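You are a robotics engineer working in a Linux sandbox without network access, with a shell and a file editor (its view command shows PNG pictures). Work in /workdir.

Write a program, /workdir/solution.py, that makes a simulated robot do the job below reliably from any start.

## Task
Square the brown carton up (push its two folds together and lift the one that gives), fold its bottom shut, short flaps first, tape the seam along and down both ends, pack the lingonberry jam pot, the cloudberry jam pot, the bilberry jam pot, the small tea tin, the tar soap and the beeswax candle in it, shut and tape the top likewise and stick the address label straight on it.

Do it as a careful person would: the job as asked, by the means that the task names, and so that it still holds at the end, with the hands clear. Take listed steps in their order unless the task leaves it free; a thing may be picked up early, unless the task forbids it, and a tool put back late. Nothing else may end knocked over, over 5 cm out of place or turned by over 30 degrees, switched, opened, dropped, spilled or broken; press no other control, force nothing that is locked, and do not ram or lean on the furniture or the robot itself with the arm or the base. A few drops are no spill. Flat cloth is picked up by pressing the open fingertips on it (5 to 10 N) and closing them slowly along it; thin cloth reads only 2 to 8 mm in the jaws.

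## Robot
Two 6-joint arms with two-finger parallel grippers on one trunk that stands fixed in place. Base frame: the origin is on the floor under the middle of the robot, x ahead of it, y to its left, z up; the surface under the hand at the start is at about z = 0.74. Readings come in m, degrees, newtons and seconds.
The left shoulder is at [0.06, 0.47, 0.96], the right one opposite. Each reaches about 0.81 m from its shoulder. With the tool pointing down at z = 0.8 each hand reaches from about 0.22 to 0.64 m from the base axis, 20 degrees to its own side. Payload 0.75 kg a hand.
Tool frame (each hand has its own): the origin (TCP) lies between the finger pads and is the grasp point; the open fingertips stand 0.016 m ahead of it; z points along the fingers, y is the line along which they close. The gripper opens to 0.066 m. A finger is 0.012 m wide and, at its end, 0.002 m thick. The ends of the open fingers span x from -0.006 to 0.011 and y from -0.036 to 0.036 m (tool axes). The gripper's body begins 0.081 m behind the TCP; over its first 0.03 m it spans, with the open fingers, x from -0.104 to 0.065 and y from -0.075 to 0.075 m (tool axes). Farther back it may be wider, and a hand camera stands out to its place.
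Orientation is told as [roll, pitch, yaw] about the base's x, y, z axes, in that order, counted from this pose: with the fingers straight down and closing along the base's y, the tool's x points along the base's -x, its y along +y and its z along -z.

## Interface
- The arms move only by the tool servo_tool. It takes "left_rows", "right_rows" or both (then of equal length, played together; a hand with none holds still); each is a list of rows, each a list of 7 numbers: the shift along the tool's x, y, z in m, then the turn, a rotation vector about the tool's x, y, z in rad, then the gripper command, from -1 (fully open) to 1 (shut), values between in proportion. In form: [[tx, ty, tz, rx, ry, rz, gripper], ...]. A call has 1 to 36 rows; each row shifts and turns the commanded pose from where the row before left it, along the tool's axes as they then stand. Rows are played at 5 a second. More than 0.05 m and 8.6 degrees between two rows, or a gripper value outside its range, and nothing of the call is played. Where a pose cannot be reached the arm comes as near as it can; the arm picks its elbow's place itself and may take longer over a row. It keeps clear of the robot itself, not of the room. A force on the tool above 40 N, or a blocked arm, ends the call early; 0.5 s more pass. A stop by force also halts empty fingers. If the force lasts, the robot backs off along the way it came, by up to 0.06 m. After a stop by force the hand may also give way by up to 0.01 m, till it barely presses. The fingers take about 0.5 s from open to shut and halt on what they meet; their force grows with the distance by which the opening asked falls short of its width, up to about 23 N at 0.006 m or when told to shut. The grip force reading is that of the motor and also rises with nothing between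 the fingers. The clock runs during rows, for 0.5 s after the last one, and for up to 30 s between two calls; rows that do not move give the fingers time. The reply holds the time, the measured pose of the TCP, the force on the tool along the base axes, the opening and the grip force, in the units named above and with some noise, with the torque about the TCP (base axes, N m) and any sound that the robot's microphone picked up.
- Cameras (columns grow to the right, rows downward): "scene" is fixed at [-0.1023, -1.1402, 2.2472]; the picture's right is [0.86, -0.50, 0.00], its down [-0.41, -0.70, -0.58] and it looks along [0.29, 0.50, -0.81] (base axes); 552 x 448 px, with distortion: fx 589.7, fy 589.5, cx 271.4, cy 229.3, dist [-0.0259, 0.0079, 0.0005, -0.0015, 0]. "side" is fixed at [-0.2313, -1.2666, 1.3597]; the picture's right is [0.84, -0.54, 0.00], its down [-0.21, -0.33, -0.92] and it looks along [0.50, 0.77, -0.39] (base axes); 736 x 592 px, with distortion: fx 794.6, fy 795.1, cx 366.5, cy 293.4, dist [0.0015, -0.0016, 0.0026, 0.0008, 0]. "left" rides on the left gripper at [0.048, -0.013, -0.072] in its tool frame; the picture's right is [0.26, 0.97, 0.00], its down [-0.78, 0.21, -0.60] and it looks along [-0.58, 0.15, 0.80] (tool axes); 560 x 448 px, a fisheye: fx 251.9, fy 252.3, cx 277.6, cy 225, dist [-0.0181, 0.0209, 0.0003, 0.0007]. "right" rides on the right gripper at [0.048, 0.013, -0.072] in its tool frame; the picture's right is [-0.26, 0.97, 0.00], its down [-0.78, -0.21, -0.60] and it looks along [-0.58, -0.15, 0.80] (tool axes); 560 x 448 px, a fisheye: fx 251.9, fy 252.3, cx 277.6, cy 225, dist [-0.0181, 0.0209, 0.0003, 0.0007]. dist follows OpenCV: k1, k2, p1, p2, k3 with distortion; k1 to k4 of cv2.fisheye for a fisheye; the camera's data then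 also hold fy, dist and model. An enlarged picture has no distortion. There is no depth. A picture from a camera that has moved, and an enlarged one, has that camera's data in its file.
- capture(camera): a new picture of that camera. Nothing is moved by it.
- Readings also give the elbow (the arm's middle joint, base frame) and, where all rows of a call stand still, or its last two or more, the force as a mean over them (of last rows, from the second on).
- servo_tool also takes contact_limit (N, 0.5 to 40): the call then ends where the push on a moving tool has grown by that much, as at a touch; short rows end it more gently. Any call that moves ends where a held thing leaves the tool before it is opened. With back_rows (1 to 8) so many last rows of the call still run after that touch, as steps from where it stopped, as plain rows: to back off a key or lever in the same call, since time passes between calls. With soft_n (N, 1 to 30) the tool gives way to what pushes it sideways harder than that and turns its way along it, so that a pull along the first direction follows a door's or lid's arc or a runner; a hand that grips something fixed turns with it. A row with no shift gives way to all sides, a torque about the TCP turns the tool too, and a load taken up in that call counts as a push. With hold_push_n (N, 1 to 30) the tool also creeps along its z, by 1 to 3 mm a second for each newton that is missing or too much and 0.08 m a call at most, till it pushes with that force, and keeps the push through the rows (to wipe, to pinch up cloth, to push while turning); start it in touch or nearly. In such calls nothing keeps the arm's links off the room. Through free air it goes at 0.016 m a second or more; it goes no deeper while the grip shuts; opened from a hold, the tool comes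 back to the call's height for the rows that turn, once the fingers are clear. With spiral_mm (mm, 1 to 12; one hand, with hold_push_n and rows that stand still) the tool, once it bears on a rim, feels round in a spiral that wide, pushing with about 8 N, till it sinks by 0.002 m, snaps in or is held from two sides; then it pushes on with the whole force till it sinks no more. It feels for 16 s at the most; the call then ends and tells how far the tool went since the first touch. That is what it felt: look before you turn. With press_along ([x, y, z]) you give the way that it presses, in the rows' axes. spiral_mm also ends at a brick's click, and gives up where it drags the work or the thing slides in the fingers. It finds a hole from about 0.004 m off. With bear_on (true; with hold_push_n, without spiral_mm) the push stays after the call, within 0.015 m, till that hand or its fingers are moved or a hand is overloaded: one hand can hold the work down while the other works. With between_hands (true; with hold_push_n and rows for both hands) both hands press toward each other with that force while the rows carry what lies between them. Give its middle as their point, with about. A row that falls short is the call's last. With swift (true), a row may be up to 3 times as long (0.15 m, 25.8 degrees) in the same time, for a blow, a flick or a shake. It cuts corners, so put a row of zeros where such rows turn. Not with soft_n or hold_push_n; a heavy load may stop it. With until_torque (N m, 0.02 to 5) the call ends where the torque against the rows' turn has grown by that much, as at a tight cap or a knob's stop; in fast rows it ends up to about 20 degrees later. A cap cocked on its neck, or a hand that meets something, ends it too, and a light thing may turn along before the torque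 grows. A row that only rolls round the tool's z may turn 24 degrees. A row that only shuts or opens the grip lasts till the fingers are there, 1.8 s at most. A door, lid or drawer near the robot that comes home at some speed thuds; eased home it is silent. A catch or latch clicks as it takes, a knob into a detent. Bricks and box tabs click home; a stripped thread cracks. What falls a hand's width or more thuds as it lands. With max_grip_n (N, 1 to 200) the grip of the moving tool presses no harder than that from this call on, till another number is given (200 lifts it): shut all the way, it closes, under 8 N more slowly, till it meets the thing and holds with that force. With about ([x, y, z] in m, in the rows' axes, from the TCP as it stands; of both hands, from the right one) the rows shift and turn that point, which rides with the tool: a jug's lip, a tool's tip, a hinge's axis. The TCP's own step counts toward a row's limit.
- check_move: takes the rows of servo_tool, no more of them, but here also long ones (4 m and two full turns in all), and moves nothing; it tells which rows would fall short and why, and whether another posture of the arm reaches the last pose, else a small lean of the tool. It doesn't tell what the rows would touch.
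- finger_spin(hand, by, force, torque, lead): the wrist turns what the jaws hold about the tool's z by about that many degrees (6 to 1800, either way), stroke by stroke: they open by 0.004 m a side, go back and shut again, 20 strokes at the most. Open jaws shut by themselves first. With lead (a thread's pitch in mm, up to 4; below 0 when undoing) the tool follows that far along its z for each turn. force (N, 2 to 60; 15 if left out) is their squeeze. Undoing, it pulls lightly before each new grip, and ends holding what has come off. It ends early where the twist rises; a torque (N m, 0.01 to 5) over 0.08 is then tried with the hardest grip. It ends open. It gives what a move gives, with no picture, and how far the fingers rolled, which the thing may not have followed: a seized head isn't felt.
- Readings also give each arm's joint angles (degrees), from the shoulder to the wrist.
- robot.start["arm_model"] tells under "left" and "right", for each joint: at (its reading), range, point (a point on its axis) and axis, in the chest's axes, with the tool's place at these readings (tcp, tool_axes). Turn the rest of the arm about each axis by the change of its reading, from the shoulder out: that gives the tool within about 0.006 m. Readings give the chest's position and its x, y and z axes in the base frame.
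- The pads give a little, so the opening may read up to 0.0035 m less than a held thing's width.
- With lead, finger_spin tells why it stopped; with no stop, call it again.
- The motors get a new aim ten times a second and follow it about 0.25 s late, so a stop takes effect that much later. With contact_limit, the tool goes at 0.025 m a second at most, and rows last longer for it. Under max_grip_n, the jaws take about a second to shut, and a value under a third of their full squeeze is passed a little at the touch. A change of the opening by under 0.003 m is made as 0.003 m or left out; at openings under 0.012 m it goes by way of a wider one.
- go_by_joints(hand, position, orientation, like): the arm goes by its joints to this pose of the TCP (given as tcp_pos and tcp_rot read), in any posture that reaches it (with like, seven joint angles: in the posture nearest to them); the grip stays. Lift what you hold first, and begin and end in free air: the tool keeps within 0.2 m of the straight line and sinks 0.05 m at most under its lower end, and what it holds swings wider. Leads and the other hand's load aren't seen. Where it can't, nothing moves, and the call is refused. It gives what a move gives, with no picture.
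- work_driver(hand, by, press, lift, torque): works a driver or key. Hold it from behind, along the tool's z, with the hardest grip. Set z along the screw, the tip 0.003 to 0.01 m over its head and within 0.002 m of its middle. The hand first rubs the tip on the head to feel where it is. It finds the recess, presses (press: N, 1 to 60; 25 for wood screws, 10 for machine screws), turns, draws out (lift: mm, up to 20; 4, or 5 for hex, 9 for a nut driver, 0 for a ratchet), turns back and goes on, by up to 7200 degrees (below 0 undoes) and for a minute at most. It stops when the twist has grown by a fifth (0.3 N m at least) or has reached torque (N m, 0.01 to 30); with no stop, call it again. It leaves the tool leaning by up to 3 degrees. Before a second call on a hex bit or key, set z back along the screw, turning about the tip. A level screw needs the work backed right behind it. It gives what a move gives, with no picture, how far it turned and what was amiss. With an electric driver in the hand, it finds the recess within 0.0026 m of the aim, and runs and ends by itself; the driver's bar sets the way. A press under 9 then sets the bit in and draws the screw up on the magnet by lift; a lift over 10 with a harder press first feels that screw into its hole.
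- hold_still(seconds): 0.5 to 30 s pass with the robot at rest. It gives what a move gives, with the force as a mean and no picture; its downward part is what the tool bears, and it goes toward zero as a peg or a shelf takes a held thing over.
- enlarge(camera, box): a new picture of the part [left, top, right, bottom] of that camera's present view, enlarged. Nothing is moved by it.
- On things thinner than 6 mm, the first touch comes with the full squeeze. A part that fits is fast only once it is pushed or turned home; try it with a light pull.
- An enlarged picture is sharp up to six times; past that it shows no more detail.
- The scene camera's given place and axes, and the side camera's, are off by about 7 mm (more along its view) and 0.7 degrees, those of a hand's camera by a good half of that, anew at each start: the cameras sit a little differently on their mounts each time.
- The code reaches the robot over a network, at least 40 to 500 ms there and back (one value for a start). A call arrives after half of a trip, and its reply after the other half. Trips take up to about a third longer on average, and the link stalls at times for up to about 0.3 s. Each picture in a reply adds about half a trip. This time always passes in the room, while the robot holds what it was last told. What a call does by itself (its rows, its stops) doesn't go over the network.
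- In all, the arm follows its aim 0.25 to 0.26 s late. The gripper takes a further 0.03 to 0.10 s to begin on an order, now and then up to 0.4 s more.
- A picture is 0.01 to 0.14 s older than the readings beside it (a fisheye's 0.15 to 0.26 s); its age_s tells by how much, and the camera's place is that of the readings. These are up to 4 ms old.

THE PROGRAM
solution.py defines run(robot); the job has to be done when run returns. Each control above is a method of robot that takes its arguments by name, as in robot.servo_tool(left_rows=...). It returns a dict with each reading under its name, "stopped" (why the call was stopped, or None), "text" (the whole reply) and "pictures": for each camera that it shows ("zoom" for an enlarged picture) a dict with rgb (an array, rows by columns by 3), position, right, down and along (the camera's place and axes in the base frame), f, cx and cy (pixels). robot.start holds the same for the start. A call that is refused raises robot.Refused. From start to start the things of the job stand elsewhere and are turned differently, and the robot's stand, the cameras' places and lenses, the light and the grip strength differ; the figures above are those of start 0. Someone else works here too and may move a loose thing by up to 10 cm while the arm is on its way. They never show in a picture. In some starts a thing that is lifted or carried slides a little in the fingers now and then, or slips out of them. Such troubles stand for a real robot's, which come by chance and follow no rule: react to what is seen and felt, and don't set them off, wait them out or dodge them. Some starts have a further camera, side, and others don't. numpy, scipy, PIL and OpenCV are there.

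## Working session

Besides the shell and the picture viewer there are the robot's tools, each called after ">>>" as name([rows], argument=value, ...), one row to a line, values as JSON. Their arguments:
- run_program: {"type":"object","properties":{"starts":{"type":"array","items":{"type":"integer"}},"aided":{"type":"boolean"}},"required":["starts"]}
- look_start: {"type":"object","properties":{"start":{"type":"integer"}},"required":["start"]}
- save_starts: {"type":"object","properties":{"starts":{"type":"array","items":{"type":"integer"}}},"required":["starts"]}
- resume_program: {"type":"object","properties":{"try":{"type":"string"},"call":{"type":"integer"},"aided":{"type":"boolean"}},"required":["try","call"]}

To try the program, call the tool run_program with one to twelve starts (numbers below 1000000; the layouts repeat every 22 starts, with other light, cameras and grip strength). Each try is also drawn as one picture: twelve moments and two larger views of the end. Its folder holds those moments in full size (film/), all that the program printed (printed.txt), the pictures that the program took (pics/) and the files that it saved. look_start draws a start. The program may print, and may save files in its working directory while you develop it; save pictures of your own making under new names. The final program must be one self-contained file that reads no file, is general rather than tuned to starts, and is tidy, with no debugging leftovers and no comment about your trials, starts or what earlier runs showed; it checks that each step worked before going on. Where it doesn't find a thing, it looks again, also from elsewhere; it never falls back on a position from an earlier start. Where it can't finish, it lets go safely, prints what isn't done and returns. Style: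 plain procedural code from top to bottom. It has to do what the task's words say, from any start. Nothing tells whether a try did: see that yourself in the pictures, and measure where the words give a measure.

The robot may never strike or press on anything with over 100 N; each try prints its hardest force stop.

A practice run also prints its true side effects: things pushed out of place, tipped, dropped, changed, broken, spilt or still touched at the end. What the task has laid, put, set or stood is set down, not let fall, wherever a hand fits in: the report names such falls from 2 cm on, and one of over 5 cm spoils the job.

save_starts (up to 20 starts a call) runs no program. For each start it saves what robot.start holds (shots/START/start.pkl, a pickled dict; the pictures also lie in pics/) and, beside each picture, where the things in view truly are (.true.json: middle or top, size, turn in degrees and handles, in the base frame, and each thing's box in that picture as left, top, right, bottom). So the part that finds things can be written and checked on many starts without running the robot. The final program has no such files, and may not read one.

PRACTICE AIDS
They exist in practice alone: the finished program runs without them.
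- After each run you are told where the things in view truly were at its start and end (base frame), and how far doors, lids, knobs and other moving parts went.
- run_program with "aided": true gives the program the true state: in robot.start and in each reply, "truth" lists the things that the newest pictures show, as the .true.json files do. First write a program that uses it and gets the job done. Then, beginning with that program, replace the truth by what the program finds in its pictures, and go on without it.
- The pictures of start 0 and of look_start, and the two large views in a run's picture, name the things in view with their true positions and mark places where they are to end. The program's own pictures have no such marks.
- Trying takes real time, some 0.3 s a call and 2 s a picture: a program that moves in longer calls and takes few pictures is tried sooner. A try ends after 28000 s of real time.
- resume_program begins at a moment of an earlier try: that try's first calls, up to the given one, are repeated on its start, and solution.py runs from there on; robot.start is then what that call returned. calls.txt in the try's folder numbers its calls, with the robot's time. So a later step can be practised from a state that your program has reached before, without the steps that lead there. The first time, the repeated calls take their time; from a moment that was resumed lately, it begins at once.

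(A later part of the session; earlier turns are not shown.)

```bash
cd /workdir && cat src/d_carton.py
```

```text
# ---------------------------------------------------------------- squaring the carton up

LONG, SHORT, FLAP = 0.107, 0.0765, 0.075  # half length, half width, a flap's depth
GYRATION = 0.115  # the flat carton's mean radius, for its friction on the table
HIGH, LOW = 0.172, 0.099  # the upper creases over the table: standing on open flaps, standing on its bottom


def tip_at(point, R, grip=OPEN):
    return point - 0.016 * R[:, 2], R, grip


def tip(hand):
    p, R = tool(hand)
    return p + 0.016 * R[:, 2]


def lift_off(hand, by=0.1):
    shift(hand, by * Z)


def feel(hand, pose, direction, first, last):
    """Step from a pose along a direction till the hand lags. Tells how far to aim for a bare touch."""
    lags = []
    for distance in np.arange(first, last, 0.004):
        if not go(hand, (pose[0] + distance * direction, *pose[1:]), speed=0.05):
            return (tool(hand)[0] - pose[0]) @ direction
        lags.append((S['aim'][hand][0] - tool(hand)[0]) @ direction)
        if lags[-1] > lags[0] + 0.004:
            break
    return distance - lags[-1] + lags[0]


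def touch_down(hand, pose):
    """Lower the fingertips till something stops them. Tells how far above the pose that is."""
    go(hand, raised(pose, 0.027))
    trim(hand)
    return -feel(hand, pose, -Z, -0.012, 0.017)


def edge_pushes():
    """Straight pushes with both open fingertips on an edge of the flat carton: their start, way and end, and the
    shift and turn that they give it, all in the carton's own axes."""
    for side, (depth, half) in zip((0, 90, 180, 270), 2 * [(0.187, 0.123), (0.128, 0.182)]):
        for offset in np.linspace(0.06 - half, half - 0.06, 5):
            for skew in (-20, -10, 0, 10, 20):
                way, across = axes_of(side + 180 + skew)
                start = depth * heading(side) + offset * heading(side + 90) - (0.016 + 0.0007 * abs(skew)) * way
                middle, az = 0 * Z, 0.0
                for length in np.arange(0.02, 0.29, 0.005):
                    for point in (start + length * way + 0.036 * s * across for s in (-1, 1)):
                        out, along = axes_of(side + az)
                        into, arm = max(0, depth - (point - middle) @ out), (point - middle) @ along
                        middle = middle - out * into * GYRATION ** 2 / (GYRATION ** 2 + arm ** 2)
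                        az += math.degrees(into * arm / (GYRATION ** 2 + arm ** 2))
                    if abs((start + length * way - middle) @ along) > half - 0.04:
                        break
                    yield start, side + 180 + skew, start + length * way, middle, az


def flat_outline(middle, az):
    ring = [(s, t) for s in np.linspace(-1, 1, 13) for t in np.linspace(-1, 1, 9) if max(abs(s), abs(t)) == 1]
    return middle + np.array(ring) * (0.182, 0.123) @ np.array(axes_of(az))


def misplacement(middle, az):
    P, pop_az = S['pop place']
    d = middle - 0.075 * heading(az) - P
    return math.sqrt(2.5 * d[0] ** 2 + d[1] ** 2 + (0.0035 * wrap(az - pop_az)) ** 2)


def best_push():
    """The hand's path for the push that brings the flat carton nearest to where it is popped open."""
    O, az = S['carton']
    middle, T, blocks = O + 0.075 * heading(az), turn(Z, az), obstacles()[:-1]
    least = min(0.012, clearance(flat_outline(middle, az), blocks).min() - 0.002)
    rated = [(misplacement(middle + T @ by, az + swing) + 0.05 * np.linalg.norm(end - start), start, way, end, by, swing)
             for start, way, end, by, swing in edge_pushes()]
    for cost, start, way, end, by, swing in sorted(rated, key=lambda push: push[0]):
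        if cost > misplacement(middle, az):
            return None
        if min(clearance(flat_outline(middle + s * T @ by, az + s * swing), blocks).min() for s in (0.5, 1)) < least:
            continue
        for pitch, flip in ((90, 0), (90, 180), (75, 0), (75, 180), (62, 0), (62, 180)):
            R = pointing(az + way + flip, pitch)
            path = [tip_at(middle + T @ point, R) for point in (start + 0.1 * Z, start, end)]
            swept = path + between(path[1], path[2], 6)
            if min(room_for(pose, blocks) for pose in swept) > 0.012 and best_posture('right', path)[0] > 1:
                return path, (middle + T @ by - 0.075 * heading(az + swing), az + swing)
    return None


def place_carton():
    """Push the flat carton to where both hands reach its folds."""
    for _ in range(10):
        find_carton()
        O, az = S['carton']
        miss = misplacement(O + 0.075 * heading(az), az)
        push = best_push() if miss > 0.024 else None
        if push is None:
            break
        (above, first, last), S['carton'] = push
        travel('right', above, first, last)
        level = touch_down('right', first) + 0.004
        level = level if level > -0.007 else 0.005  # beyond the table's edge there is nothing to feel
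        go('right', raised(first, level + 0.015), raised(first, level), speed=0.08)
        for _ in range(2):
            if go('right', raised(last, level), speed=0.07):
                trim('right')
        go('right', (last[0] + 0.015 * unit(first[0] - last[0]) + 0.02 * Z, last[1]), raised(last, 0.12))
    if miss > 0.05:
        raise GiveUp('the carton could not be brought within reach')


def pop_open(height):
    """Push the two folds together and lift the right one till the carton gives. Tells whether it did.

    It gives only where the fingertips' corners meet the folds near their creases."""
    O, az = S['carton']
    ex, R = heading(az), pointing(az + 180, 77)
    stop, start = tip_at(O - 0.122 * ex, pointing(az, 55, 90), SHUT), tip_at(O + 0.277 * ex, R, 0.5)
    travel('left', raised(stop, 0.1), stop, tip_at(O - 0.13 * ex, pointing(az, 44)))
    go('left', raised(stop, touch_down('left', stop) - 0.007))
    travel('right', raised(start, 0.1), start, *[fold_pose(O, az, angle, 0) for angle in (20, 90, 135)])
    level = touch_down('right', start) + height
    go('right', raised(start, level + 0.02), raised(start, level), speed=0.05)

    def toward(length, rise):
        foot = O + ((tip('left') - O) @ ex) * ex + ((tip('left') - O) @ heading(az + 90) * 0.5) * heading(az + 90)
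        return tip_at(foot + level * Z + length * sloping(ex, rise), R, 0.5)

    def span():
        return np.linalg.norm(tip('right') - tip('left'))

    go('right', toward(0.337, 0), speed=0.05)
    flat, gave = span(), False
    for length, rise in ((0.337, 11), (0.327, 12), (0.318, 12), (0.31, 12)) if flat > 0.352 else ():
        if not go('right', toward(length, rise), speed=0.05, rest=3):
            break
        gave = span() < flat - 0.004
        if gave:
            go('right', toward(0.312, 17), speed=0.04, rest=8)
            break
    S['carton'], S['wall angle'] = (O + ((tip('left') - O) @ ex + 0.108) * ex, az), 11
    go('right', toward(0.35, 9), toward(0.39, 6), speed=0.05)
    shift('left', 0.03 * Z - 0.02 * ex)
    return gave


def fold_pose(O, az, angle, squeeze):
    """The right fingers' sides on the free fold, with the side walls at an angle to the table."""
    ex = heading(az)
    R = pointing(az + 180, 90 + np.interp(angle, [12, 50, 70, 90, 125, 150], [-13, 4, 15, 38, 38, 25]))
    touch = vec(-0.009, 0, 0) - np.interp(angle, [55, 85], [0.02, 0]) * vec(0.32, 0, 1)
    return O + 0.106 * ex + 0.005 * Z + (0.15 - squeeze) * sloping(ex, angle) - R @ touch, R, OPEN


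def fold_over():
    """Fold the walls well past square, so that they spring back to it."""
    O, az = S['carton']
    ex = heading(az)
    stop = tip_at(O - 0.116 * ex, pointing(az, 44))
    go('left', raised(stop, 0.03))
    go('left', raised(stop, touch_down('left', stop) - 0.006))
    first = max(17, S['wall angle'] + 3)
    start = fold_pose(O, az, first, 0)
    go('right', (start[0] + 0.03 * ex + 0.01 * Z, *start[1:]))
    trim('right')
    feel('right', start, -ex, -0.012, 0.04)
    O = O + ((tool('right')[0] - start[0]) @ ex - 0.002) * ex
    stop = tip('left')
    for angle in [a for a in (24, 32, 42, 52, 62, 72, 82) if a > first + 3]:
        trim('right', gain=0.7)
        O, stop = O + ((tip('left') - stop) @ ex) * ex, tip('left')
        go('right', fold_pose(O, az, angle - 4, 0), fold_pose(O, az, angle, 0), speed=0.06)
        peek_carton()
    S['carton'], S['wall angle'], S['bias']['right'] = (O, az), 90, S['bias']['right'] * 0.3
    go('right', fold_pose(O, az, 90, 0.01), fold_pose(O, az, 94, 0.016), speed=0.06)
    shift('left', 0.05 * Z - 0.03 * ex, 0.13 * Z - 0.09 * ex, 0.18 * Z - 0.16 * ex)
    S['bias']['right'] = np.zeros(6)
    go('right', *[fold_pose(O, az, a, 0.014) for a in range(95, 121, 5)],
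       *[fold_pose(O, az, a, 0.01) for a in (125, 130, 135, 138)], speed=0.06, rest=25)
    peek_carton()
    go('right', *[fold_pose(O, az, a, 0.002) for a in range(135, 80, -10)], speed=0.07, rest=0)
    shift('right', 0.02 * (Z + ex), 0.08 * (Z + ex))


def stand_up(c, box_az):
    """Pinch the upper wall of the lying tube through its bottom end and stand the tube bottom up."""
    O, az = S['carton']
    ex, ey = axes_of(az)
    pinch = (O + 0.153 * sloping(ex, S['wall angle']) + 0.007 * Z - 0.052 * ey, pointing(az + 90, 13, 90))
    before = (pinch[0] - 0.105 * ey + 0.006 * Z, pointing(az + 90, 15, 90), OPEN)
    put = (c - SHORT * heading(box_az + 90) + (HIGH + 0.003) * Z, pointing(box_az))
    carry = [raised(pinch, 0.11), (put[0] + vec(0.05, -0.05, 0.1), pointing(az + 90, 90, 90)), raised(put, 0.04)]
    travel('right', raised(before, 0.08), before, pinch, *carry, put)
    go('right', before)
    trim('right')
    go('right', pinch, speed=0.08)
    go('right', (*raised(pinch, 0.012), SHUT), speed=0.02, rest=3)
    held = go('right', *carry, speed=0.1, rate=30)
    if held:
        trim('right', free=Z)
        go('right', raised(put, -0.004), speed=0.04)
    set_grip('right', -0.2)
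    lift_off('right', 0.14)
    S['box'], S['crease'] = (c, box_az), HIGH


# ---------------------------------------------------------------- shutting the flaps

LOWER_TIP, UPPER_TIP, UNDER_TIP = vec(0.002, 0.036, 0.016), vec(0.002, -0.035, 0.016), vec(-0.004, 0, 0.016)


def on_flap(crease, inward, angle, r):
    """The point r from the crease on the outside of a flap that is folded in by angle."""
    return crease + r * sloping(inward, 90 - angle) + 0.002 * np.sin(np.radians(angle)) * sloping(inward, 180 - angle)


def far_flap_pose(crease, inward, angle, lift):
    """The lower finger draws the far short flap toward the robot."""
    R = pointing(azimuth(-inward), np.interp(angle, [60, 105], [36, 64]), 90)
    point = on_flap(crease, inward, angle, np.interp(angle, [25, 55], [FLAP, 0.058]))
    return point - np.interp(angle, [15, 50], [0.018, 0]) * sloping(inward, 13) + lift * Z - R @ LOWER_TIP, R, OPEN


def near_flap_pose(crease, inward, angle, lift):
    """The lower finger's back lies on the near short flap's edge."""
    pitch = np.interp(angle, [45, 75, 100], [13, 30, 42])
    R = turn(inward, np.interp(angle, [30, 70], [0, 16])) @ pointing(azimuth(inward), pitch, 90)
    over = 0.032 * sloping(inward, 22 - pitch)
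    return on_flap(crease, inward, angle, FLAP) + over + lift * Z - R @ LOWER_TIP, R, OPEN


def short_flaps_pose(height, along, up, pitch):
    """The lower finger's back keeps the near short flap down while the upper fingertip presses the far one."""
    c, az = S['box']
    e, f = axes_of(az)
    R = turn(e, 16) @ pointing(az, pitch, 90)
    return c + along * e + 0.005 * f + (height - 0.004 + up) * Z - R @ UPPER_TIP, R, OPEN


def long_flap_pose(crease, inward, angle, lift, over, yaw=0):
    """The shut fingers lie on a long flap's edge and reach over it."""
    d, pitch = turn(Z, yaw) @ inward, np.interp(angle, [55, 90], [5, 26])
    R = pointing(azimuth(d), pitch, 180)
    over = over / (d @ inward) * sloping(d, 18 - pitch)
    return on_flap(crease, inward, angle, FLAP) + over + lift * Z - R @ UNDER_TIP, R, SHUT


def lid_pose(height, along, over, lift):
    """The left fingertips press the shut flaps, over beyond the seam."""
    c, az = S['box']
    R = pointing(az - 80, np.interp(lift, [0, 0.04], [25, 21]), 180)
    return c + along * heading(az) + over * heading(az - 80) + (height + lift) * Z - R @ UNDER_TIP, R, SHUT


def hold_lid(height, along, over):
    go('left', lid_pose(height, along, over, -0.008), speed=0.05, rest=0)
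    press_down('left', 16, 0 * Z, rest=7, bear_on=True)


def short_crease(height, end):
    c, az = S['box']
    e, f = axes_of(az)
    return c + end * LONG * e + 0.012 * f + (height - 0.004) * Z, -end * e


def crease_short_flap(height, end):
    """Fold a short flap right in, so that it springs back only half way."""
    steps = [(0, 0.06), (0, 0.015)] + [(a, np.interp(a, [30, 60], [-0.013, -0.007])) for a in range(0, 101, 10)]
    steps += [(80, 0.005), (60, 0.02), (55, 0.12)]
    path = [(far_flap_pose if end > 0 else near_flap_pose)(*short_crease(height, end), *step) for step in steps]
    travel('right', *path)
    go('right', path[1])
    go('right', *path[2:-3], speed=0.04)
    go('right', *path[-3:], speed=0.08)


def left_flap_path(height):
    """The left fingers fold their long flap by its edge and let it spring back."""
    c, az = S['box']
    e, f = axes_of(az)
    steps = [(0, 0.06), (0, 0.02)] + [(a, -0.009) for a in (2, 12, 22, 33, 45, 55, 65, 75, 83)] + [(72, 0.02), (58, 0.04), (45, 0.055)]
    return [long_flap_pose(c + SHORT * f + 0.078 * e + height * Z, -f, a, lift, np.interp(a, [2, 22, 33], [0.02, 0.027, 0.025]),
                           np.interp(a, [45, 90], [4, 10])) for a, lift in steps]


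def press_left_flap(height):
    """The left fingertips press their flap flat, short of the seam."""
    c, az = S['box']
    e, f = axes_of(az)
    crease, R = c + SHORT * f + 0.072 * e + height * Z, pointing(az - 80, 32, 180)
    path = [(on_flap(crease, -f, a, 0.045) + lift * Z - R @ UNDER_TIP, R, SHUT)
            for a, lift in ((44, 0.07), (44, 0.022), (44, 0), (52, -0.003), (61, -0.005), (70, -0.007), (80, -0.009), (90, -0.012))]
    go('left', *path[:2], speed=0.1)
    trim('left')
    go('left', *path[2:], speed=0.05)


def begin_left_flap(height):
    """The right hand holds both short flaps down till the left long flap leans over them.

    The left fingers press on that flap's edge all the while, which also keeps the box from sliding."""
    f, long_path = heading(S['box'][1] + 90), left_flap_path(height)
    travel('left', (long_path[0][0] + 0.08 * f, *long_path[0][1:]), *long_path)
    path = [short_flaps_pose(height, *step) for step in (
        (0.036, 0.17, 30), (0.036, 0.12, 30), (0.052, 0.078, 32), (0.062, 0.05, 35), (0.064, 0.03, 42),
        (0.065, 0.012, 50), (0.062, -0.004, 56), (0.058, -0.016, 58))]
    away = [(path[-1][0] + up * Z - aside * f, *path[-1][1:]) for up, aside in ((0.07, 0.008), (0.15, 0.03), (0.22, 0.15))]
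    travel('right', *path, *away)
    move(left=long_path[:2], right=path[1:2], speed=0.1)
    trim('left')
    trim('right')
    go('left', long_path[2], speed=0.04)
    go('right', *path[2:], speed=0.04)
    peek(height)
    go('left', *long_path[3:6], speed=0.03, rest=3)
    peek(height)
    go('right', away[0], speed=0.06, rest=0)
    go('right', *away[1:], rest=0)


def fold_long_flaps(height):
    """Fold the left flap the rest of the way, then the right one, and hand both over to the left fingertips."""
    path = left_flap_path(height)
    go('left', *path[6:11], speed=0.05, rest=3)
    go('left', *path[11:], speed=0.08)
    find_box(height, 'left')
    press_left_flap(height)
    peek(height)
    c, az = S['box']
    e, f = axes_of(az)
    steps = [(0, 0.06), (0, 0.015)] + [(a, -0.007) for a in range(0, 81, 10)] + [(88, -0.002)]
    path = [long_flap_pose(c - SHORT * f + 0.012 * e + height * Z, f, a, lift, 0.025) for a, lift in steps]
    travel('right', (path[0][0] - 0.04 * f, *path[0][1:]), *path)
    go('right', *path[:2])
    trim('right')
    go('right', *path[2:], speed=0.04)
    press_down('right', 7, 0 * Z, rest=6)
    peek(height)
    go('left', *[lid_pose(height, *step) for step in ((0.072, -0.035, 0.045), (-0.065, -0.04, 0.045), (-0.065, 0.02, 0.035), (-0.065, 0.02, 0.015))])
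    hold_lid(height, -0.065, 0.02)
    shift('right', 0.06 * Z, 0.12 * Z - 0.1 * f)


def shut_flaps(height):
    for _ in range(4):
        flaps = S['flaps']
        if min(flaps['far'], flaps['near']) < 42:
            crease_short_flap(height, 1 if flaps['far'] < 42 else -1)
            find_box(height, 'far')
            continue
        begin_left_flap(height)
        find_box(height, 'left')
        if S['flaps']['left'] > 21:
            fold_long_flaps(height)
            find_box(height, 'held')
            if min(S['flaps'].values()) > 78:
                return
        shift('left', 0.1 * Z, 0.14 * Z + 0.08 * heading(S['box'][1] + 90))
        find_box(height, 'open')
    raise GiveUp('the flaps could not be shut')
```

```bash
cd /workdir && cat src/e_tape.py src/f_flip.py src/g_label.py
```

```text
# ---------------------------------------------------------------- taping

GUN_GRIP, GUN_ROLLER = vec(-0.054, -0.0175, -0.008), vec(0.1485, -0.0505, 0.006)  # in the gun's axes, from its middle
GUN_HEIGHT = 0.029
GUN_IN_HAND = pointing(0, 49, 180)  # the gun swivels in the fingers till its handle rests on the gripper


def gun_grasp(pitch, twist=0):
    middle, az = S['gun']
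    return middle + GUN_HEIGHT * Z + turn(Z, az) @ GUN_GRIP, pointing(az + twist, pitch, 180)


def easiest_gun_path(pitch, extra=()):
    """The way down to the gun's handle, turned as little as the wrist allows."""
    paths = [[raised(gun_grasp(pitch, t), h) for h in (0.16, 0.08, 0)] for t in (0, -2, 2, -4, 4, -6, 6, -8, 8)]
    return max(paths, key=lambda path: min(best_posture('right', path)[0], 1))


def take_gun():
    path = easiest_gun_path(85)
    travel('right', (*path[0], OPEN), *path[1:])
    find_gun()
    path = easiest_gun_path(85)
    go('right', raised(path[2], 0.05))
    trim('right')
    go('right', path[2], speed=0.08)
    set_grip('right', SHUT, rest=5)
    go('right', raised(path[2], 0.1), speed=0.05, rest=0)
    go('right', raised(path[2], 0.24), speed=0.1)


def swing_gun(pose):
    """Carry the gun to a pose by turning the wrist's joints evenly, which keeps the gun hanging."""
    start, q0 = S['aim']['right'], joints('right')
    q1 = min(postures('right', *pose[:2])[1], key=lambda q: abs(q[4] - q0[4]))
    w0, w1 = (p - WRIST_TO_TCP * R[:, 2] for p, R, *_ in (start, pose))
    ways = []
    for s in np.linspace(0.1, 1, 10):
        w, q = w0 + s * (w1 - w0), q0 + s * (q1 - q0)
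        R = pose_of('right', np.r_[postures('right', w - WRIST_TO_TCP * Z, STRAIGHT_DOWN)[1][0][:3], q[3:]])[1]
        ways.append((w + WRIST_TO_TCP * R[:, 2], R))
    return go('right', *ways[:-1], pose, speed=0.15, rate=32)


def put_gun_back():
    path = easiest_gun_path(75)
    swing_gun(raised(path[2], 0.22))
    go('right', path[1], speed=0.08)
    trim('right', free=Z)
    go('right', raised(path[2], 0.01), speed=0.05)
    set_grip('right', OPEN)
    lift_off('right', 0.15)


def roller_pose(height, along, up, lean, across=0.0):
    """The hand's pose that has the roller's middle at a place over the seam, with the gun leaning back by lean."""
    c, az = S['box']
    e, f = axes_of(az)
    x, y = sloping(e, lean - 90), sloping(e, lean)
    G = np.c_[x, y, np.cross(x, y)]
    roller = c + along * e + (across + S['roller offset']) * f + (height + 0.002 + up) * Z
    return roller + G @ (GUN_GRIP - GUN_ROLLER), G @ GUN_IN_HAND


def roller_place(height):
    """Where the readings put the roller: along the seam and over the top."""
    p, R = tool('right')
    d = p + R @ GUN_IN_HAND.T @ (GUN_ROLLER - GUN_GRIP) - S['box'][0]
    return d @ heading(S['box'][1]), d[2] - height - 0.002


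def settle_gun(pose, times=2, speed=0.05):
    for _ in range(times):
        if go('right', pose, speed=speed, rate=20):
            trim('right')


def ripped():
    """How often tape was heard to come off the roll since the last asking."""
    count, S['heard'] = S['heard'].count('rip'), ''
    return count


def press_on_wall(height, side, up, lean):
    """Push the roller against an end wall, a little farther each time, till the tape takes."""
    e, lags, touched = heading(S['box'][1]), [], 0
    settle_gun(roller_pose(height, side * (LONG + 0.036), up, lean))
    peek_roller(height)
    ripped()
    for along in side * np.arange(LONG + 0.024, LONG - 0.035, -0.005):
        stopped = not go('right', roller_pose(height, along, up, lean), speed=0.03)
        if ripped():
            return True
        lags.append(side * (tool('right')[0] - S['aim']['right'][0]) @ e)
        touched += bool(touched or lags[-1] > min(lags) + 0.0035)
        if stopped or touched > 4:
            break
        trim('right', free=e, gain=0.6)
    return False


def tape_wall(height, side, up, lean):
    """Stick the tape to an end wall. The gun yields in the fingers, which rolls it up the far wall and down the near one."""
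    for lower, aside in ((0, 0), (0.01, 0), (0, 0.013), (0, -0.026), (-0.008, 0.013)):
        S['roller offset'] += aside
        taken = press_on_wall(height, side, up - lower, lean)
        peek_roller(height)
        log('wall', side, taken, lower, aside)
        if taken:
            return True
    return False


def touch_lid(height):
    """Set the roller down beside the seam. Tells the lid's height as the readings have it with the gun in hand."""
    settle_gun(roller_pose(height, 0.0, 0.05, 10, across=-0.045))
    for _ in range(4):
        before = roller_place(height)[1]
        press_down('right', 3, 0 * Z, rest=8)
        if roller_place(height)[1] > before - 0.003:
            break
    return height + roller_place(height)[1] - 0.012


def cut_tape(height):
    """Tip the gun forward on the near wall till its blade cuts."""
    wall = roller_place(height)[0]
    for lean, off in ((45, 0.007), (32, 0.007), (24, 0.009), (16, 0.008)):
        go('right', roller_pose(height, wall - off, -0.036, lean), speed=0.04, rate=20)
        if 'snap' in S['heard']:
            break
    log('cut', lean, S['heard'])
    go('right', roller_pose(height, wall - 0.04, -0.03, 25), roller_pose(height, wall - 0.04, 0.07, 15), speed=0.06, rate=20)
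    return 'snap' in S['heard']


def roll_along(height, to, push):
    """Roll over the top with a steady push."""
    press_down('right', push, 0 * Z, rest=10)
    log('   down', roller_place(height), S['heard'])
    press_down('right', push, (to - roller_place(height)[0]) * heading(S['box'][1]), speed=0.04)
    log('   end', roller_place(height))
    return ripped()


def tape_seam(height):
    S['roller offset'] = 0.0
    take_gun()
    swing_gun(roller_pose(height, 0.06, 0.08, 10, across=-0.2))
    go('right', roller_pose(height, 0.01, 0.08, 10, across=-0.045))
    height = touch_lid(height)
    peek_roller(height)
    log('touch', height - S['crease'])
    centre_roller(height, -0.045)
    go('right', roller_pose(height, 0.0, 0.05, 10, across=-0.045), speed=0.05, rest=0)
    settle_gun(roller_pose(height, LONG + 0.036, 0.04, 20), times=1, speed=0.1)
    tape_wall(height, 1, -0.026, 20)
    wall = roller_place(height)[0]
    log('wall at', wall - LONG)
    go('right', roller_pose(height, wall + 0.003, 0.03, 15), roller_pose(height, wall - 0.022, 0.03, 10), speed=0.04, rate=15)
    log('top', roll_along(height, 0.01, 4))
    peek_roller(height)
    go('left', *[lid_pose(S['crease'], *step) for step in ((-0.065, 0.02, 0.04), (-0.04, -0.052, 0.04), (-0.04, -0.052, 0.012))])
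    hold_lid(S['crease'], -0.04, -0.052)
    log('top', roll_along(height, -LONG, 3))
    peek_roller(height)
    go('left', *[lid_pose(S['crease'], *step) for step in ((-0.04, -0.052, 0.03), (-0.025, 0.005, 0.03), (-0.025, 0.005, 0.012))])
    hold_lid(S['crease'], -0.025, 0.005)
    go('right', roller_pose(height, -LONG, 0.04, 10), speed=0.05)
    S['roller offset'] += 0.006
    settle_gun(roller_pose(height, -LONG - 0.036, 0.03, 62), times=1)
    tape_wall(height, -1, -0.014, 62)
    cut_tape(height)
    shift('left', 0.07 * Z, 0.12 * Z + 0.1 * heading(S['box'][1] + 90))
    go('right', roller_pose(height, -0.05, 0.07, 10, across=-0.2))
    put_gun_back()
    peek(height)
# ---------------------------------------------------------------- turning the box over

def turn_over(aside):
    """Squeeze the long walls between the fingertips of both hands and roll them by half a turn."""
    c, az = S['box']
    f = heading(az + 90)

    def pose(hand, out, shifted, angle):
        side = 1 if hand == 'left' else -1
        R = turn(f, angle) @ pointing(az - 90 * side, 6 * np.cos(np.radians(angle)), 180)
        point = c + 0.117 * Z + shifted + side * (SHORT + 0.002 + out) * f
        return point - R @ vec(0.002, 0, 0.016), R, SHUT if hand == 'left' else OPEN

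    def both(steps, trimmed=True, **options):
        done = move(*[[pose(h, outs[i], *rest) for outs, *rest in steps] for i, h in enumerate(HANDS)], **options)
        for hand in HANDS if done and trimmed else ():
            trim(hand, free=f if min(steps[-1][0]) < 0 else None, gain=0.8)
        return done

    squeeze, level, up = (-0.002, -0.022), 0 * Z, 0.1 * Z - aside * f
    down = up - 0.147 * Z
    for hand in HANDS:
        travel(hand, pose(hand, 0.05, 0.1 * Z, 0), pose(hand, 0, level, 0), *[pose(hand, 0, up, a) for a in (0, 90, 180, 205)])
    both([((0.02, 0.03), 0.03 * Z, 0), ((0.015, 0.02), level, 0)])
    both([((0.015, -0.008), level, 0)], trimmed=False, speed=0.03)
    both([(squeeze, level, 0)], speed=0.03)
    done = both([(squeeze, 0.1 * Z, 0)], speed=0.06) and both([(squeeze, up, 0)], speed=0.06)
    for angles in ((15, 30, 45), (60, 75, 90), (105, 120, 135), (150, 165, 180), (195, 205, 190, 180)):
        done = done and both([(squeeze, up, a) for a in angles], rate=30)
        peek(0.15)
    done = done and both([(squeeze, down + 0.03 * Z, 180)], speed=0.06)
    done = done and both([(squeeze, down, 180)], trimmed=False, speed=0.04)
    for hand in HANDS:
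        S['bias'][hand] = S['bias'][hand] * 0.5
    for out in (0.025 * f, 0.035 * f + 0.03 * Z, 0.02 * f + 0.14 * Z):
        move(*[[(S['aim'][h][0] + side * (out @ f) * f + out[2] * Z, S['aim'][h][1])] for h, side in zip(HANDS, (1, -1))],
             speed=0.08, rest=0)
    S['box'], S['crease'] = (c - aside * f, az), LOW


def set_box(c, az, height):
    """Pinch the open box's right wall from above and slide the box to a place."""
    def pinch(centre, box_az):
        return centre - SHORT * heading(box_az + 90) + (height + 0.003) * Z, pointing(box_az), OPEN

    first, last = pinch(*S['box']), pinch(c, az)
    travel('right', raised(first, 0.13), first, last)
    go('right', raised(first, 0.1))
    trim('right')
    go('right', first, speed=0.08)
    set_grip('right', SHUT)
    go('right', last[:2], speed=0.06, rate=20)
    trim('right', free=Z)
    go('right', last[:2])
    set_grip('right', -0.2)
    lift_off('right', 0.13)
    S['box'] = (c, az)
# ---------------------------------------------------------------- labelling

LABEL_END, LABEL_HEIGHT, LABEL_HOLD = 0.057, 0.075, 0.016  # half its length, its height on the feeder, how deep it is pinched


def label_pose(point, az, hold, opening):
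    """The fingertips at a point, one above the other, for a label that runs toward az."""
    pitch, swivel, roll = hold
    R = pointing(az, pitch, roll) @ turn(Y, swivel)
    return point - R @ vec(0.002, 0, 0.016), R, grip_for(opening)


def peeling_path(hold):
    middle, az = S['label']
    steps = ((-0.04, 0.1, 0.04), (-0.02, 0.0, 0.04), (LABEL_HOLD, 0.0, 0.04), (-0.005, 0.025, 0), (-0.04, 0.07, 0), (-0.06, 0.15, 0))
    return [label_pose(middle + (along - LABEL_END) * heading(az) + (LABEL_HEIGHT + up) * Z, az, hold, opening) for along, up, opening in steps]


def laying_path(hold):
    """The label's free end touches the lid first; the fingers then come down on an arc about it."""
    c, az = S['box']
    steps = ((-0.02, 0.13), (-0.02, 0.075), (-0.028, 0.048), (-0.036, 0.028), (LABEL_HOLD - LABEL_END, 0.012))
    return [label_pose(c + along * heading(az) + (LOW + up) * Z, az, hold, 0) for along, up in steps]


def plan_label():
    """The hand and its hold that can both peel the label off its feeder and lay it on the box."""
    blocks, rated = obstacles(), []
    for hand in HANDS:
        for hold in ((pitch, swivel, roll) for pitch in (30, 38) for swivel in (0, 20, -20, 35, -35) for roll in (90, -90)):
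            peel, lay = peeling_path(hold), laying_path(hold)
            room = min([room_for(pose, blocks[4:]) for pose in peel] + [room_for(pose, blocks[:-1]) for pose in lay])
            easy = best_posture(hand, peel + lay)[0] if room > 0.012 else 0
            if easy > 2:
                rated.append((min(room, 0.025) + 0.001 * min(easy, 12) - 0.0002 * (hold[0] + abs(hold[1])), hand, hold))
    return max(rated)[1:] if rated else None


def push_box_aside():
    """Push the shut box to the right, away from the label's feeder."""
    c, az = S['box']
    R = pointing(-90, 35)
    first, last = c + (SHORT + 0.03) * Y + 0.06 * Z, vec(c[0], -0.27 + SHORT, TABLE + 0.06)
    path = [tip_at(point, R) for point in (first + 0.11 * Z, first, last, last + 0.03 * Y, last + 0.05 * Y + 0.13 * Z)]
    park('right')
    travel('left', *path)
    go('left', path[1])
    trim('left')
    go('left', path[2], speed=0.06)
    go('left', *path[3:])
    S['box'] = (vec(c[0], -0.27, TABLE), 0.0)


def smooth_label(hand):
    """Stroke the label down from its stuck end, along its middle and both sides."""
    c, az = S['box']
    e, f = axes_of(az)
    R = pointing(az + (-70 if hand == 'left' else 70), 55, 180)
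    strokes = [[tip_at(c + along * e + across * f + (LOW + up) * Z, R, SHUT) for along, up in ((0.05, 0.05), (0.05, 0.01), (-0.055, 0.01))]
               for across in (0, 0.025, -0.025)]
    travel(hand, raised(strokes[0][0], 0.05), *strokes[0])
    for above, first, last in strokes:
        go(hand, above, first, speed=0.12)
        trim(hand)
        press_down(hand, 4, 0 * Z, rest=6)
        press_down(hand, 4, last[0] - first[0], speed=0.05)
        shift(hand, 0.06 * Z, rest=0)
        peek_label()
    lift_off(hand)


def stick_label():
    if plan_label() is None:
        push_box_aside()
        find_box(LOW, 'taped')
    plan = plan_label()
    if plan is None:
        raise GiveUp('the label is out of reach')
    hand, hold = plan
    log('label plan', plan)
    park('left' if hand == 'right' else 'right')
    peel, lay = peeling_path(hold), laying_path(hold)
    travel(hand, *peel, *lay)
    go(hand, peel[1])
    trim(hand)
    find_label(hand)
    peel = peeling_path(hold)
    go(hand, peel[1], peel[2], speed=0.04)
    set_grip(hand, SHUT, rest=5)
    go(hand, *peel[3:], speed=0.05)
    go(hand, *lay[:2], speed=0.1)
    trim(hand)
    peek_label()
    go(hand, *lay[2:], speed=0.03)
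    peek_label()
    press_down(hand, 3, 0 * Z, rest=7)
    peek_label()
    p, R = S['aim'][hand]
    e = heading(S['box'][1])
    go(hand, (p + 0.006 * Z, R, grip_for(0.012)), rest=4)
    peek_label()
    shift(hand, 0.004 * Z - 0.045 * e, speed=0.03)
    peek_label()
    lift_off(hand)
    smooth_label(hand)
```

```bash
cd /workdir && cat src/c_goods.py
```

```text
# ---------------------------------------------------------------- handling the goods

GOODS = {  # height and width in the fingers
    'lingonberry jam pot': (0.063, 0.048), 'cloudberry jam pot': (0.063, 0.048), 'bilberry jam pot': (0.063, 0.048),
    'small tea tin': (0.068, 0.05), 'tar soap': (0.026, 0.044), 'beeswax candle': (0.058, 0.042)}
SOAP = 'tar soap'


def hand_outline(opening):
    """Points on the hand, in the tool's axes."""
    points = []
    for z, x0, x1, y in ((0.016, -0.005, 0.009, 0.003), (-0.005, -0.011, 0.015, 0.012), (-0.026, -0.018, 0.022, 0.021),
                         (-0.047, -0.025, 0.028, 0.029)):
        points += [(x, s * (y + opening / 2), z) for x in (x0, x1) for s in (-1, 1)]
    points += [(x, y, z) for x in (-0.035, 0.027) for y in np.linspace(-0.075, 0.075, 5) for z in (-0.068, -0.1)]
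    for x, z in ((0.065, -0.066), (0.065, -0.088), (-0.064, -0.113), (-0.102, -0.096), (-0.112, -0.13)):
        points += [(x, y, z) for y in (-0.023, 0.023)]
    points += [(x, y, z) for x, y in ((0.032, 0), (-0.032, 0), (0, 0.032), (0, -0.032)) for z in (-0.13, -0.17, -0.21)]
    return np.array(points)


HAND_OUTLINE = {OPEN: hand_outline(0.066), SHUT: hand_outline(0)}


def block(centre, az, length, width, rounding, height):
    """An upright block: half its length and width, grown by rounding."""
    return vec(centre[0], centre[1], az, length, width, rounding, TABLE + height)


def good_block(name):
    centre, az = S['goods'][name]
    height, width = GOODS[name]
    return block(centre, az, 0.033, 0.022, 0, height) if name == SOAP else block(centre, 0, 0, 0, width / 2, height)


def fixtures():
    """The gun, the label on its feeder, the robot's stand and the leaning sheet."""
    (gun, gun_az), (label, label_az), (sheet, sheet_az) = S['gun'], S['label'], S['sheet']
    blocks = [block(gun + 0.033 * heading(gun_az), 0, 0, 0, 0.056, 0.058), block(gun, gun_az, 0.155, 0.04, 0, 0.05),
              block(label + 0.026 * heading(label_az), label_az, 0.06, 0.06, 0, 0.076),
              block(label, label_az, 0.057, 0.038, 0, 0.076), block(vec(-0.13, 0), 0, 0.3, 0.7, 0, 0.093)]
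    return blocks + [block(sheet + (0.2 + 0.5 * h) * heading(sheet_az), sheet_az, 0.2, 0.22, 0, h + 0.04)
                     for h in np.arange(0, 0.3, 0.04)]


def obstacles(but=None):
    """All that stands on the table; the carton comes last."""
    blocks = fixtures() + [good_block(name) for name in S['goods'] if name != but]
    if 'box' in S:
        return blocks + [block(*S['box'], LONG + 0.005, SHORT + 0.005, 0, S['crease'] + FLAP)]
    (O, az), angle = S['carton'], math.radians(S['wall angle'])
    return blocks + [block(O + 0.075 * math.cos(angle) * heading(az), az, 0.107 + 0.075 * abs(math.cos(angle)), 0.123, 0, 0.009 + 0.15 * math.sin(angle))]


def clearance(points, blocks):
    """How far each point is from the nearest block."""
    B = np.array(blocks)
    d = points[:, None, :2] - B[:, :2]
    cos, sin = np.cos(np.radians(B[:, 2])), np.sin(np.radians(B[:, 2]))
    u, v = np.abs(d[..., 0] * cos + d[..., 1] * sin) - B[:, 3], np.abs(d[..., 1] * cos - d[..., 0] * sin) - B[:, 4]
    flat = np.hypot(np.maximum(u, 0), np.maximum(v, 0)) + np.minimum(np.maximum(u, v), 0) - B[:, 5]
    return np.maximum(flat, points[:, None, 2] - B[:, 6]).min(axis=1)


def room_for(pose, blocks):
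    return clearance(HAND_OUTLINE[SHUT if SHUT in pose[2:] else OPEN] @ pose[1].T + pose[0], blocks).min()


def grasps(hand, name, centre, az, tilt, depth, slack=0):
    """The ways to hold a good that stands at a place, best first. The jaws may be askew on the soap by slack."""
    blocks, found = obstacles(but=name), []
    turns = [(a, 0) for a in range(-180, 180, 15)]
    if name == SOAP and az is not None:
        turns = [(az + half + askew, askew) for half in (0, 180) for askew in range(-slack, slack + 1, 8)]
    for a, askew in turns:
        pose = (centre + (GOODS[name][0] - depth) * Z, pointing(a, 90 - tilt))
        easy = min(max(ease(reach, q) for q in qs) for reach, qs in (postures(hand, *raised(pose, h)) for h in (0, 0.07)))
        room = room_for(pose, blocks) if easy > 2 else 0
        if room > 0.007:
            found.append((min(room, 0.035) + 0.0005 * (min(easy, 25) - abs(askew)), pose))
    return sorted(found, key=lambda g: -g[0])


def carry_path(name, first, last):
    """The lowest clear way from one grasp to another."""
    blocks = obstacles(but=name)
    for height in (0.04, 0.07, 0.125, 0.23):
        path = [raised(first, height), *between(raised(first, height), raised(last, height), 24)]
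        feet = np.array([p * vec(1, 1, 0) + (TABLE + height - 0.005) * Z for p, R in path[1:-1]])
        if clearance(feet, blocks).min() > 0.045 and min(room_for(pose, blocks) for pose in path[3:-3]) > 0.02:
            break
    return [first, path[0], path[12], path[-1], last]


def plan_shift(name, spots, usable=lambda centre, az: True):
    """A hand and a path that take a good to the first of the spots that will do."""
    centre, az = S['goods'][name]
    depths = {tilt: 0.003 + tilt / 9000 if name == SOAP else 0.012 + tilt / 9000 for tilt in (0, 15, 30, 45, 60)}
    picks = {(h, t): grasps(h, name, centre, az, t, depths[t], 24)[:4] for t in depths for h in HANDS}
    for spot in spots:
        plans = []
        for (hand, tilt), options in picks.items():
            puts = grasps(hand, name, spot, None, tilt, depths[tilt]) if options else []
            plans += [(min(a[0], b[0]) + 0.2 * max(a[0], b[0]) - 0.0003 * tilt - 0.001 * steps_for(a[1], b[1], 1, 20), hand, a[1], b[1])
                      for a in options for b in puts]
        for _, hand, first, last in sorted(plans, key=lambda plan: -plan[0])[:25]:
            if usable(spot, azimuth(last[1][:, 1]) - 90):
                path = carry_path(name, first, last)
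                if best_posture(hand, [hover(first), *path, hover(last)])[0] > 1:
                    return hand, path
    return None


def hover(grasp, distance=0.17):
    """The pose from which the hand comes down to a grasp."""
    p, R = grasp[:2]
    return p + distance * unit(Z - R[:, 2]), R, OPEN


def park(hand):
    """Take a hand out of the other one's way."""
    pose = (SHOULDER[hand] + vec(0.3, -0.15 if hand == 'left' else 0.0, 0.1), STRAIGHT_DOWN, OPEN)
    if np.linalg.norm(tool(hand)[0] - pose[0]) > 0.03:
        travel(hand, pose)


def pick_up(hand, name, path):
    """Look at a good from close by and grip it. Tells whether it is in the hand."""
    park('left' if hand == 'right' else 'right')
    before, before_az = S['goods'][name]
    p, R = path[0]
    travel(hand, hover(path[0]), *path)
    go(hand, hover(path[0], 0.09))
    find_good(hand, name)
    centre, az = S['goods'].get(name, (None, None))
    if centre is None or np.linalg.norm(centre - before) > 0.03 or (name == SOAP and abs(wrap(az - before_az, 180)) > 20):
        lift_off(hand)
        return False
    pose = (p + centre - before, turn(Z, wrap(az - before_az, 180) if name == SOAP else 0) @ R)
    go(hand, hover(pose, 0.04))
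    trim(hand)
    if go(hand, pose, speed=0.08) and tool(hand)[0][2] < pose[0][2] + 0.009:
        set_grip(hand, SHUT, rest=5)
        if holding(hand, name):
            return True
        set_grip(hand, OPEN)
    lift_off(hand)
    return False


def back_off(hand, name):
    """Draw the open hand back from a good and see where that stands."""
    pose = S['aim'][hand]
    go(hand, hover(pose, 0.09))
    find_good(hand, name)
    go(hand, hover(pose))


def holding(hand, name):
    return abs(gap(hand) - GOODS[name][1]) < 0.007


def lift_good(hand, name, pose):
    """Lift a gripped good. A rising hand falls well short, so it is asked for more."""
    S['bias'][hand][2] += 0.012
    if not go(hand, pose, speed=0.1) or not holding(hand, name):
        return False
    trim(hand, gain=0.4)
    return True


def shift_good(name, spots, usable=lambda centre, az: True):
    """Try to set a good down at another spot on the table."""
    plan = plan_shift(name, spots, usable)
    if plan is None:
        raise GiveUp(f'no way to move the {name}')
    hand, path = plan
    if not pick_up(hand, name, path):
        return
    put = path[-1]
    if lift_good(hand, name, path[1]) and go(hand, *path[2:-1], raised(put, 0.02), speed=0.13) and holding(hand, name):
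        trim(hand)
        go(hand, put, speed=0.05)
        S['goods'][name] = (put[0] * vec(1, 1, 0) + TABLE * Z, azimuth(put[1][:, 1]) - 90)
    set_grip(hand, OPEN, rest=3)
    back_off(hand, name)


def free_spots(name, keep_out=()):
    """The places on the table where a good could stand with room for the fingers."""
    spots = S['table']
    spots = spots[clearance(spots, obstacles(but=name)) > 0.052]
    return spots[clearance(spots, keep_out) > 0.028] if len(keep_out) else spots


def work_area():
    """What the hands and the carton sweep over till the box is packed."""
    (O, az), (P, pop_az), (W, box_az) = S['carton'], S['pop place'], S['box place']
    start, goal, askew = O + 0.075 * heading(az), P + 0.075 * heading(pop_az), wrap(az - pop_az)
    margin = np.interp(abs(askew), [7, 30], [0.01, 0.04])
    zones = [block(start + s * (goal - start), az, 0.19, 0.13, 0, 1) for s in np.linspace(0.2, 1, 5)]
    zones += [block(goal, pop_az + s * askew, 0.18, 0.123, margin, 1) for s in np.linspace(0, 1, 6)]
    return zones + [block(P + 0.055 * heading(pop_az), pop_az, 0.325, 0.1, 0, 1),
                    block(P - 0.2 * heading(pop_az + 90), pop_az, 0.1, 0.2, 0, 1),
                    block(W - 0.05 * heading(box_az + 90), box_az, 0.095, 0.34, 0, 1),
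                    block(W - 0.07 * heading(box_az + 90), box_az, LONG + 0.05, SHORT + 0.12, 0, 1)]


def clear_work_area():
    for _ in range(14):
        zones = work_area()
        blocking = [name for name, (centre, _) in S['goods'].items() if clearance(centre[None], zones)[0] < 0.018]
        if not blocking:
            return
        for name in sorted(blocking, key=lambda n: -S['goods'][n][0][1]):
            spots = free_spots(name, zones + [block(*obstacles()[-1][:2][None], S['carton'][1], 0.182, 0.123, 0.07, 1)])
            room = np.minimum(clearance(spots, obstacles(but=name)), 0.08)
            out_of_reach = np.linalg.norm((spots - SHOULDER['right'])[:, :2], axis=1) > 0.58
            order = np.argsort(0.4 * np.linalg.norm(spots - S['goods'][name][0], axis=1) - 4 * room + 0.3 * out_of_reach)
            spots = spots[np.r_[order[:3], order[3::8]]]
            if plan_shift(name, spots):
                shift_good(name, spots)
                break
        else:
            break
    raise GiveUp('the goods could not be moved out of the way')


# ---------------------------------------------------------------- packing

SLOTS = dict(zip(GOODS, ((1, -1), (-1, -1), (1, 1), (-1, 1), (0, 1), (0, -1))))  # along and across the box


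def packing_hold(name):
    """The lean that lifts the hand's camera bracket over the flaps, and how deep the fingers reach down the good."""
    return (28, -0.004) if name == SOAP else (12, 0.003)


def plan_packing(name, centre, az):
    """The right hand's path that takes a good into its slot. The hand rolls to reach into the corners."""
    c, box_az = S['box']
    e, f = axes_of(box_az)
    (along, across), (tilt, depth) = SLOTS[name], packing_hold(name)
    hold = GOODS[name][0] - depth
    level = pointing(box_az + 90 * across, 90 - tilt)
    R = turn(f, -20 * along) @ level
    slot = c + 0.048 * along * e + 0.034 * across * f + (0.022 + 0.94 * hold if along else 0.013 + hold) * Z
    entry = slot * vec(1, 1, 0) - 0.008 * across * f - 0.008 * along * e + (TABLE + LOW + FLAP + 0.025 + hold) * Z
    for _, first in grasps('right', name, centre, az, tilt, depth)[:8]:
        top = hover(first, (entry[2] - first[0][2]) * 0.98)[:2]
        a0 = azimuth(first[1][:, 1]) - 90
        for swing in sorted(wrap(box_az + 90 * across - a0) + vec(0, -360, 360), key=abs)[:2]:
            way = [(top[0] + s * (entry - top[0]), pointing(a0 + s * swing, 90 - tilt)) for s in (0.25, 0.5, 0.75, 1)]
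            path = [first, raised(first, 0.03), top, *way, (entry, R), (entry * vec(1, 1, 0) + (slot[2] + 0.03) * Z, R), (slot, R)]
            if best_posture('right', path)[0] > 1:
                return path
    return None


def pack_good(name, path):
    if not pick_up('right', name, path):
        return
    if lift_good('right', name, path[1]) and go('right', *path[2:-2], speed=0.15) and holding('right', name):
        trim('right', free=Z)
        go('right', path[-2], speed=0.1)
        trim('right')
        go('right', path[-1], speed=0.05)
        set_grip('right', grip_for(GOODS[name][1] + 0.01), rest=3)
        peek(LOW)
        go('right', path[-2], raised(path[-3], 0.02), speed=0.1)
        del S['goods'][name]
    set_grip('right', OPEN, rest=0)


def pack():
    for name in GOODS:
        for _ in range(6):
            if name not in S['goods']:
                break
            path = plan_packing(name, *S['goods'][name])
            if path:
                pack_good(name, path)
                find_box(LOW, 'packing')
                continue
            spots = free_spots(name, [block(*S['box'], LONG + 0.05, SHORT + 0.08, 0, 1)])
            spots = spots[np.argsort(np.linalg.norm(spots[:, :2] - vec(0.36, -0.01), axis=1))[:40]]
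            shift_good(name, spots, lambda centre, az: plan_packing(name, centre, az) is not None)
        else:
            raise GiveUp(f'the {name} is not packed')


def choose_places():
    """Where the carton is popped open and where the box stands: in both arms' reach and clear of what must stay."""
    edge, gun_y = S['table'][:, 0].min() - 0.035, S['gun'][0][1]
    fixed, y = fixtures(), max(-0.18, gun_y + 0.4)
    far_edge = np.array([(0.123, s, TABLE) for s in np.arange(-0.27, 0.23, 0.02)])
    for x in np.arange(np.clip(S['carton'][0][0], edge + 0.12, 0.42), 0.305, -0.005):
        if clearance(far_edge + vec(x, y, 0), fixed).min() > 0.025:
            break
    S['pop place'] = (vec(x, y, TABLE), -87.0)
    for x in np.arange(max(0.37, edge + 0.112), edge + 0.11, -0.01):
        if clearance(vec(x + 0.14, -0.125, TABLE)[None], fixed)[0] > 0.05:
            break
    S['box place'] = (vec(x, -0.12, TABLE), -2.0)
    S['packing place'] = (vec(max(0.37, x), -0.25, TABLE), -2.0)
```

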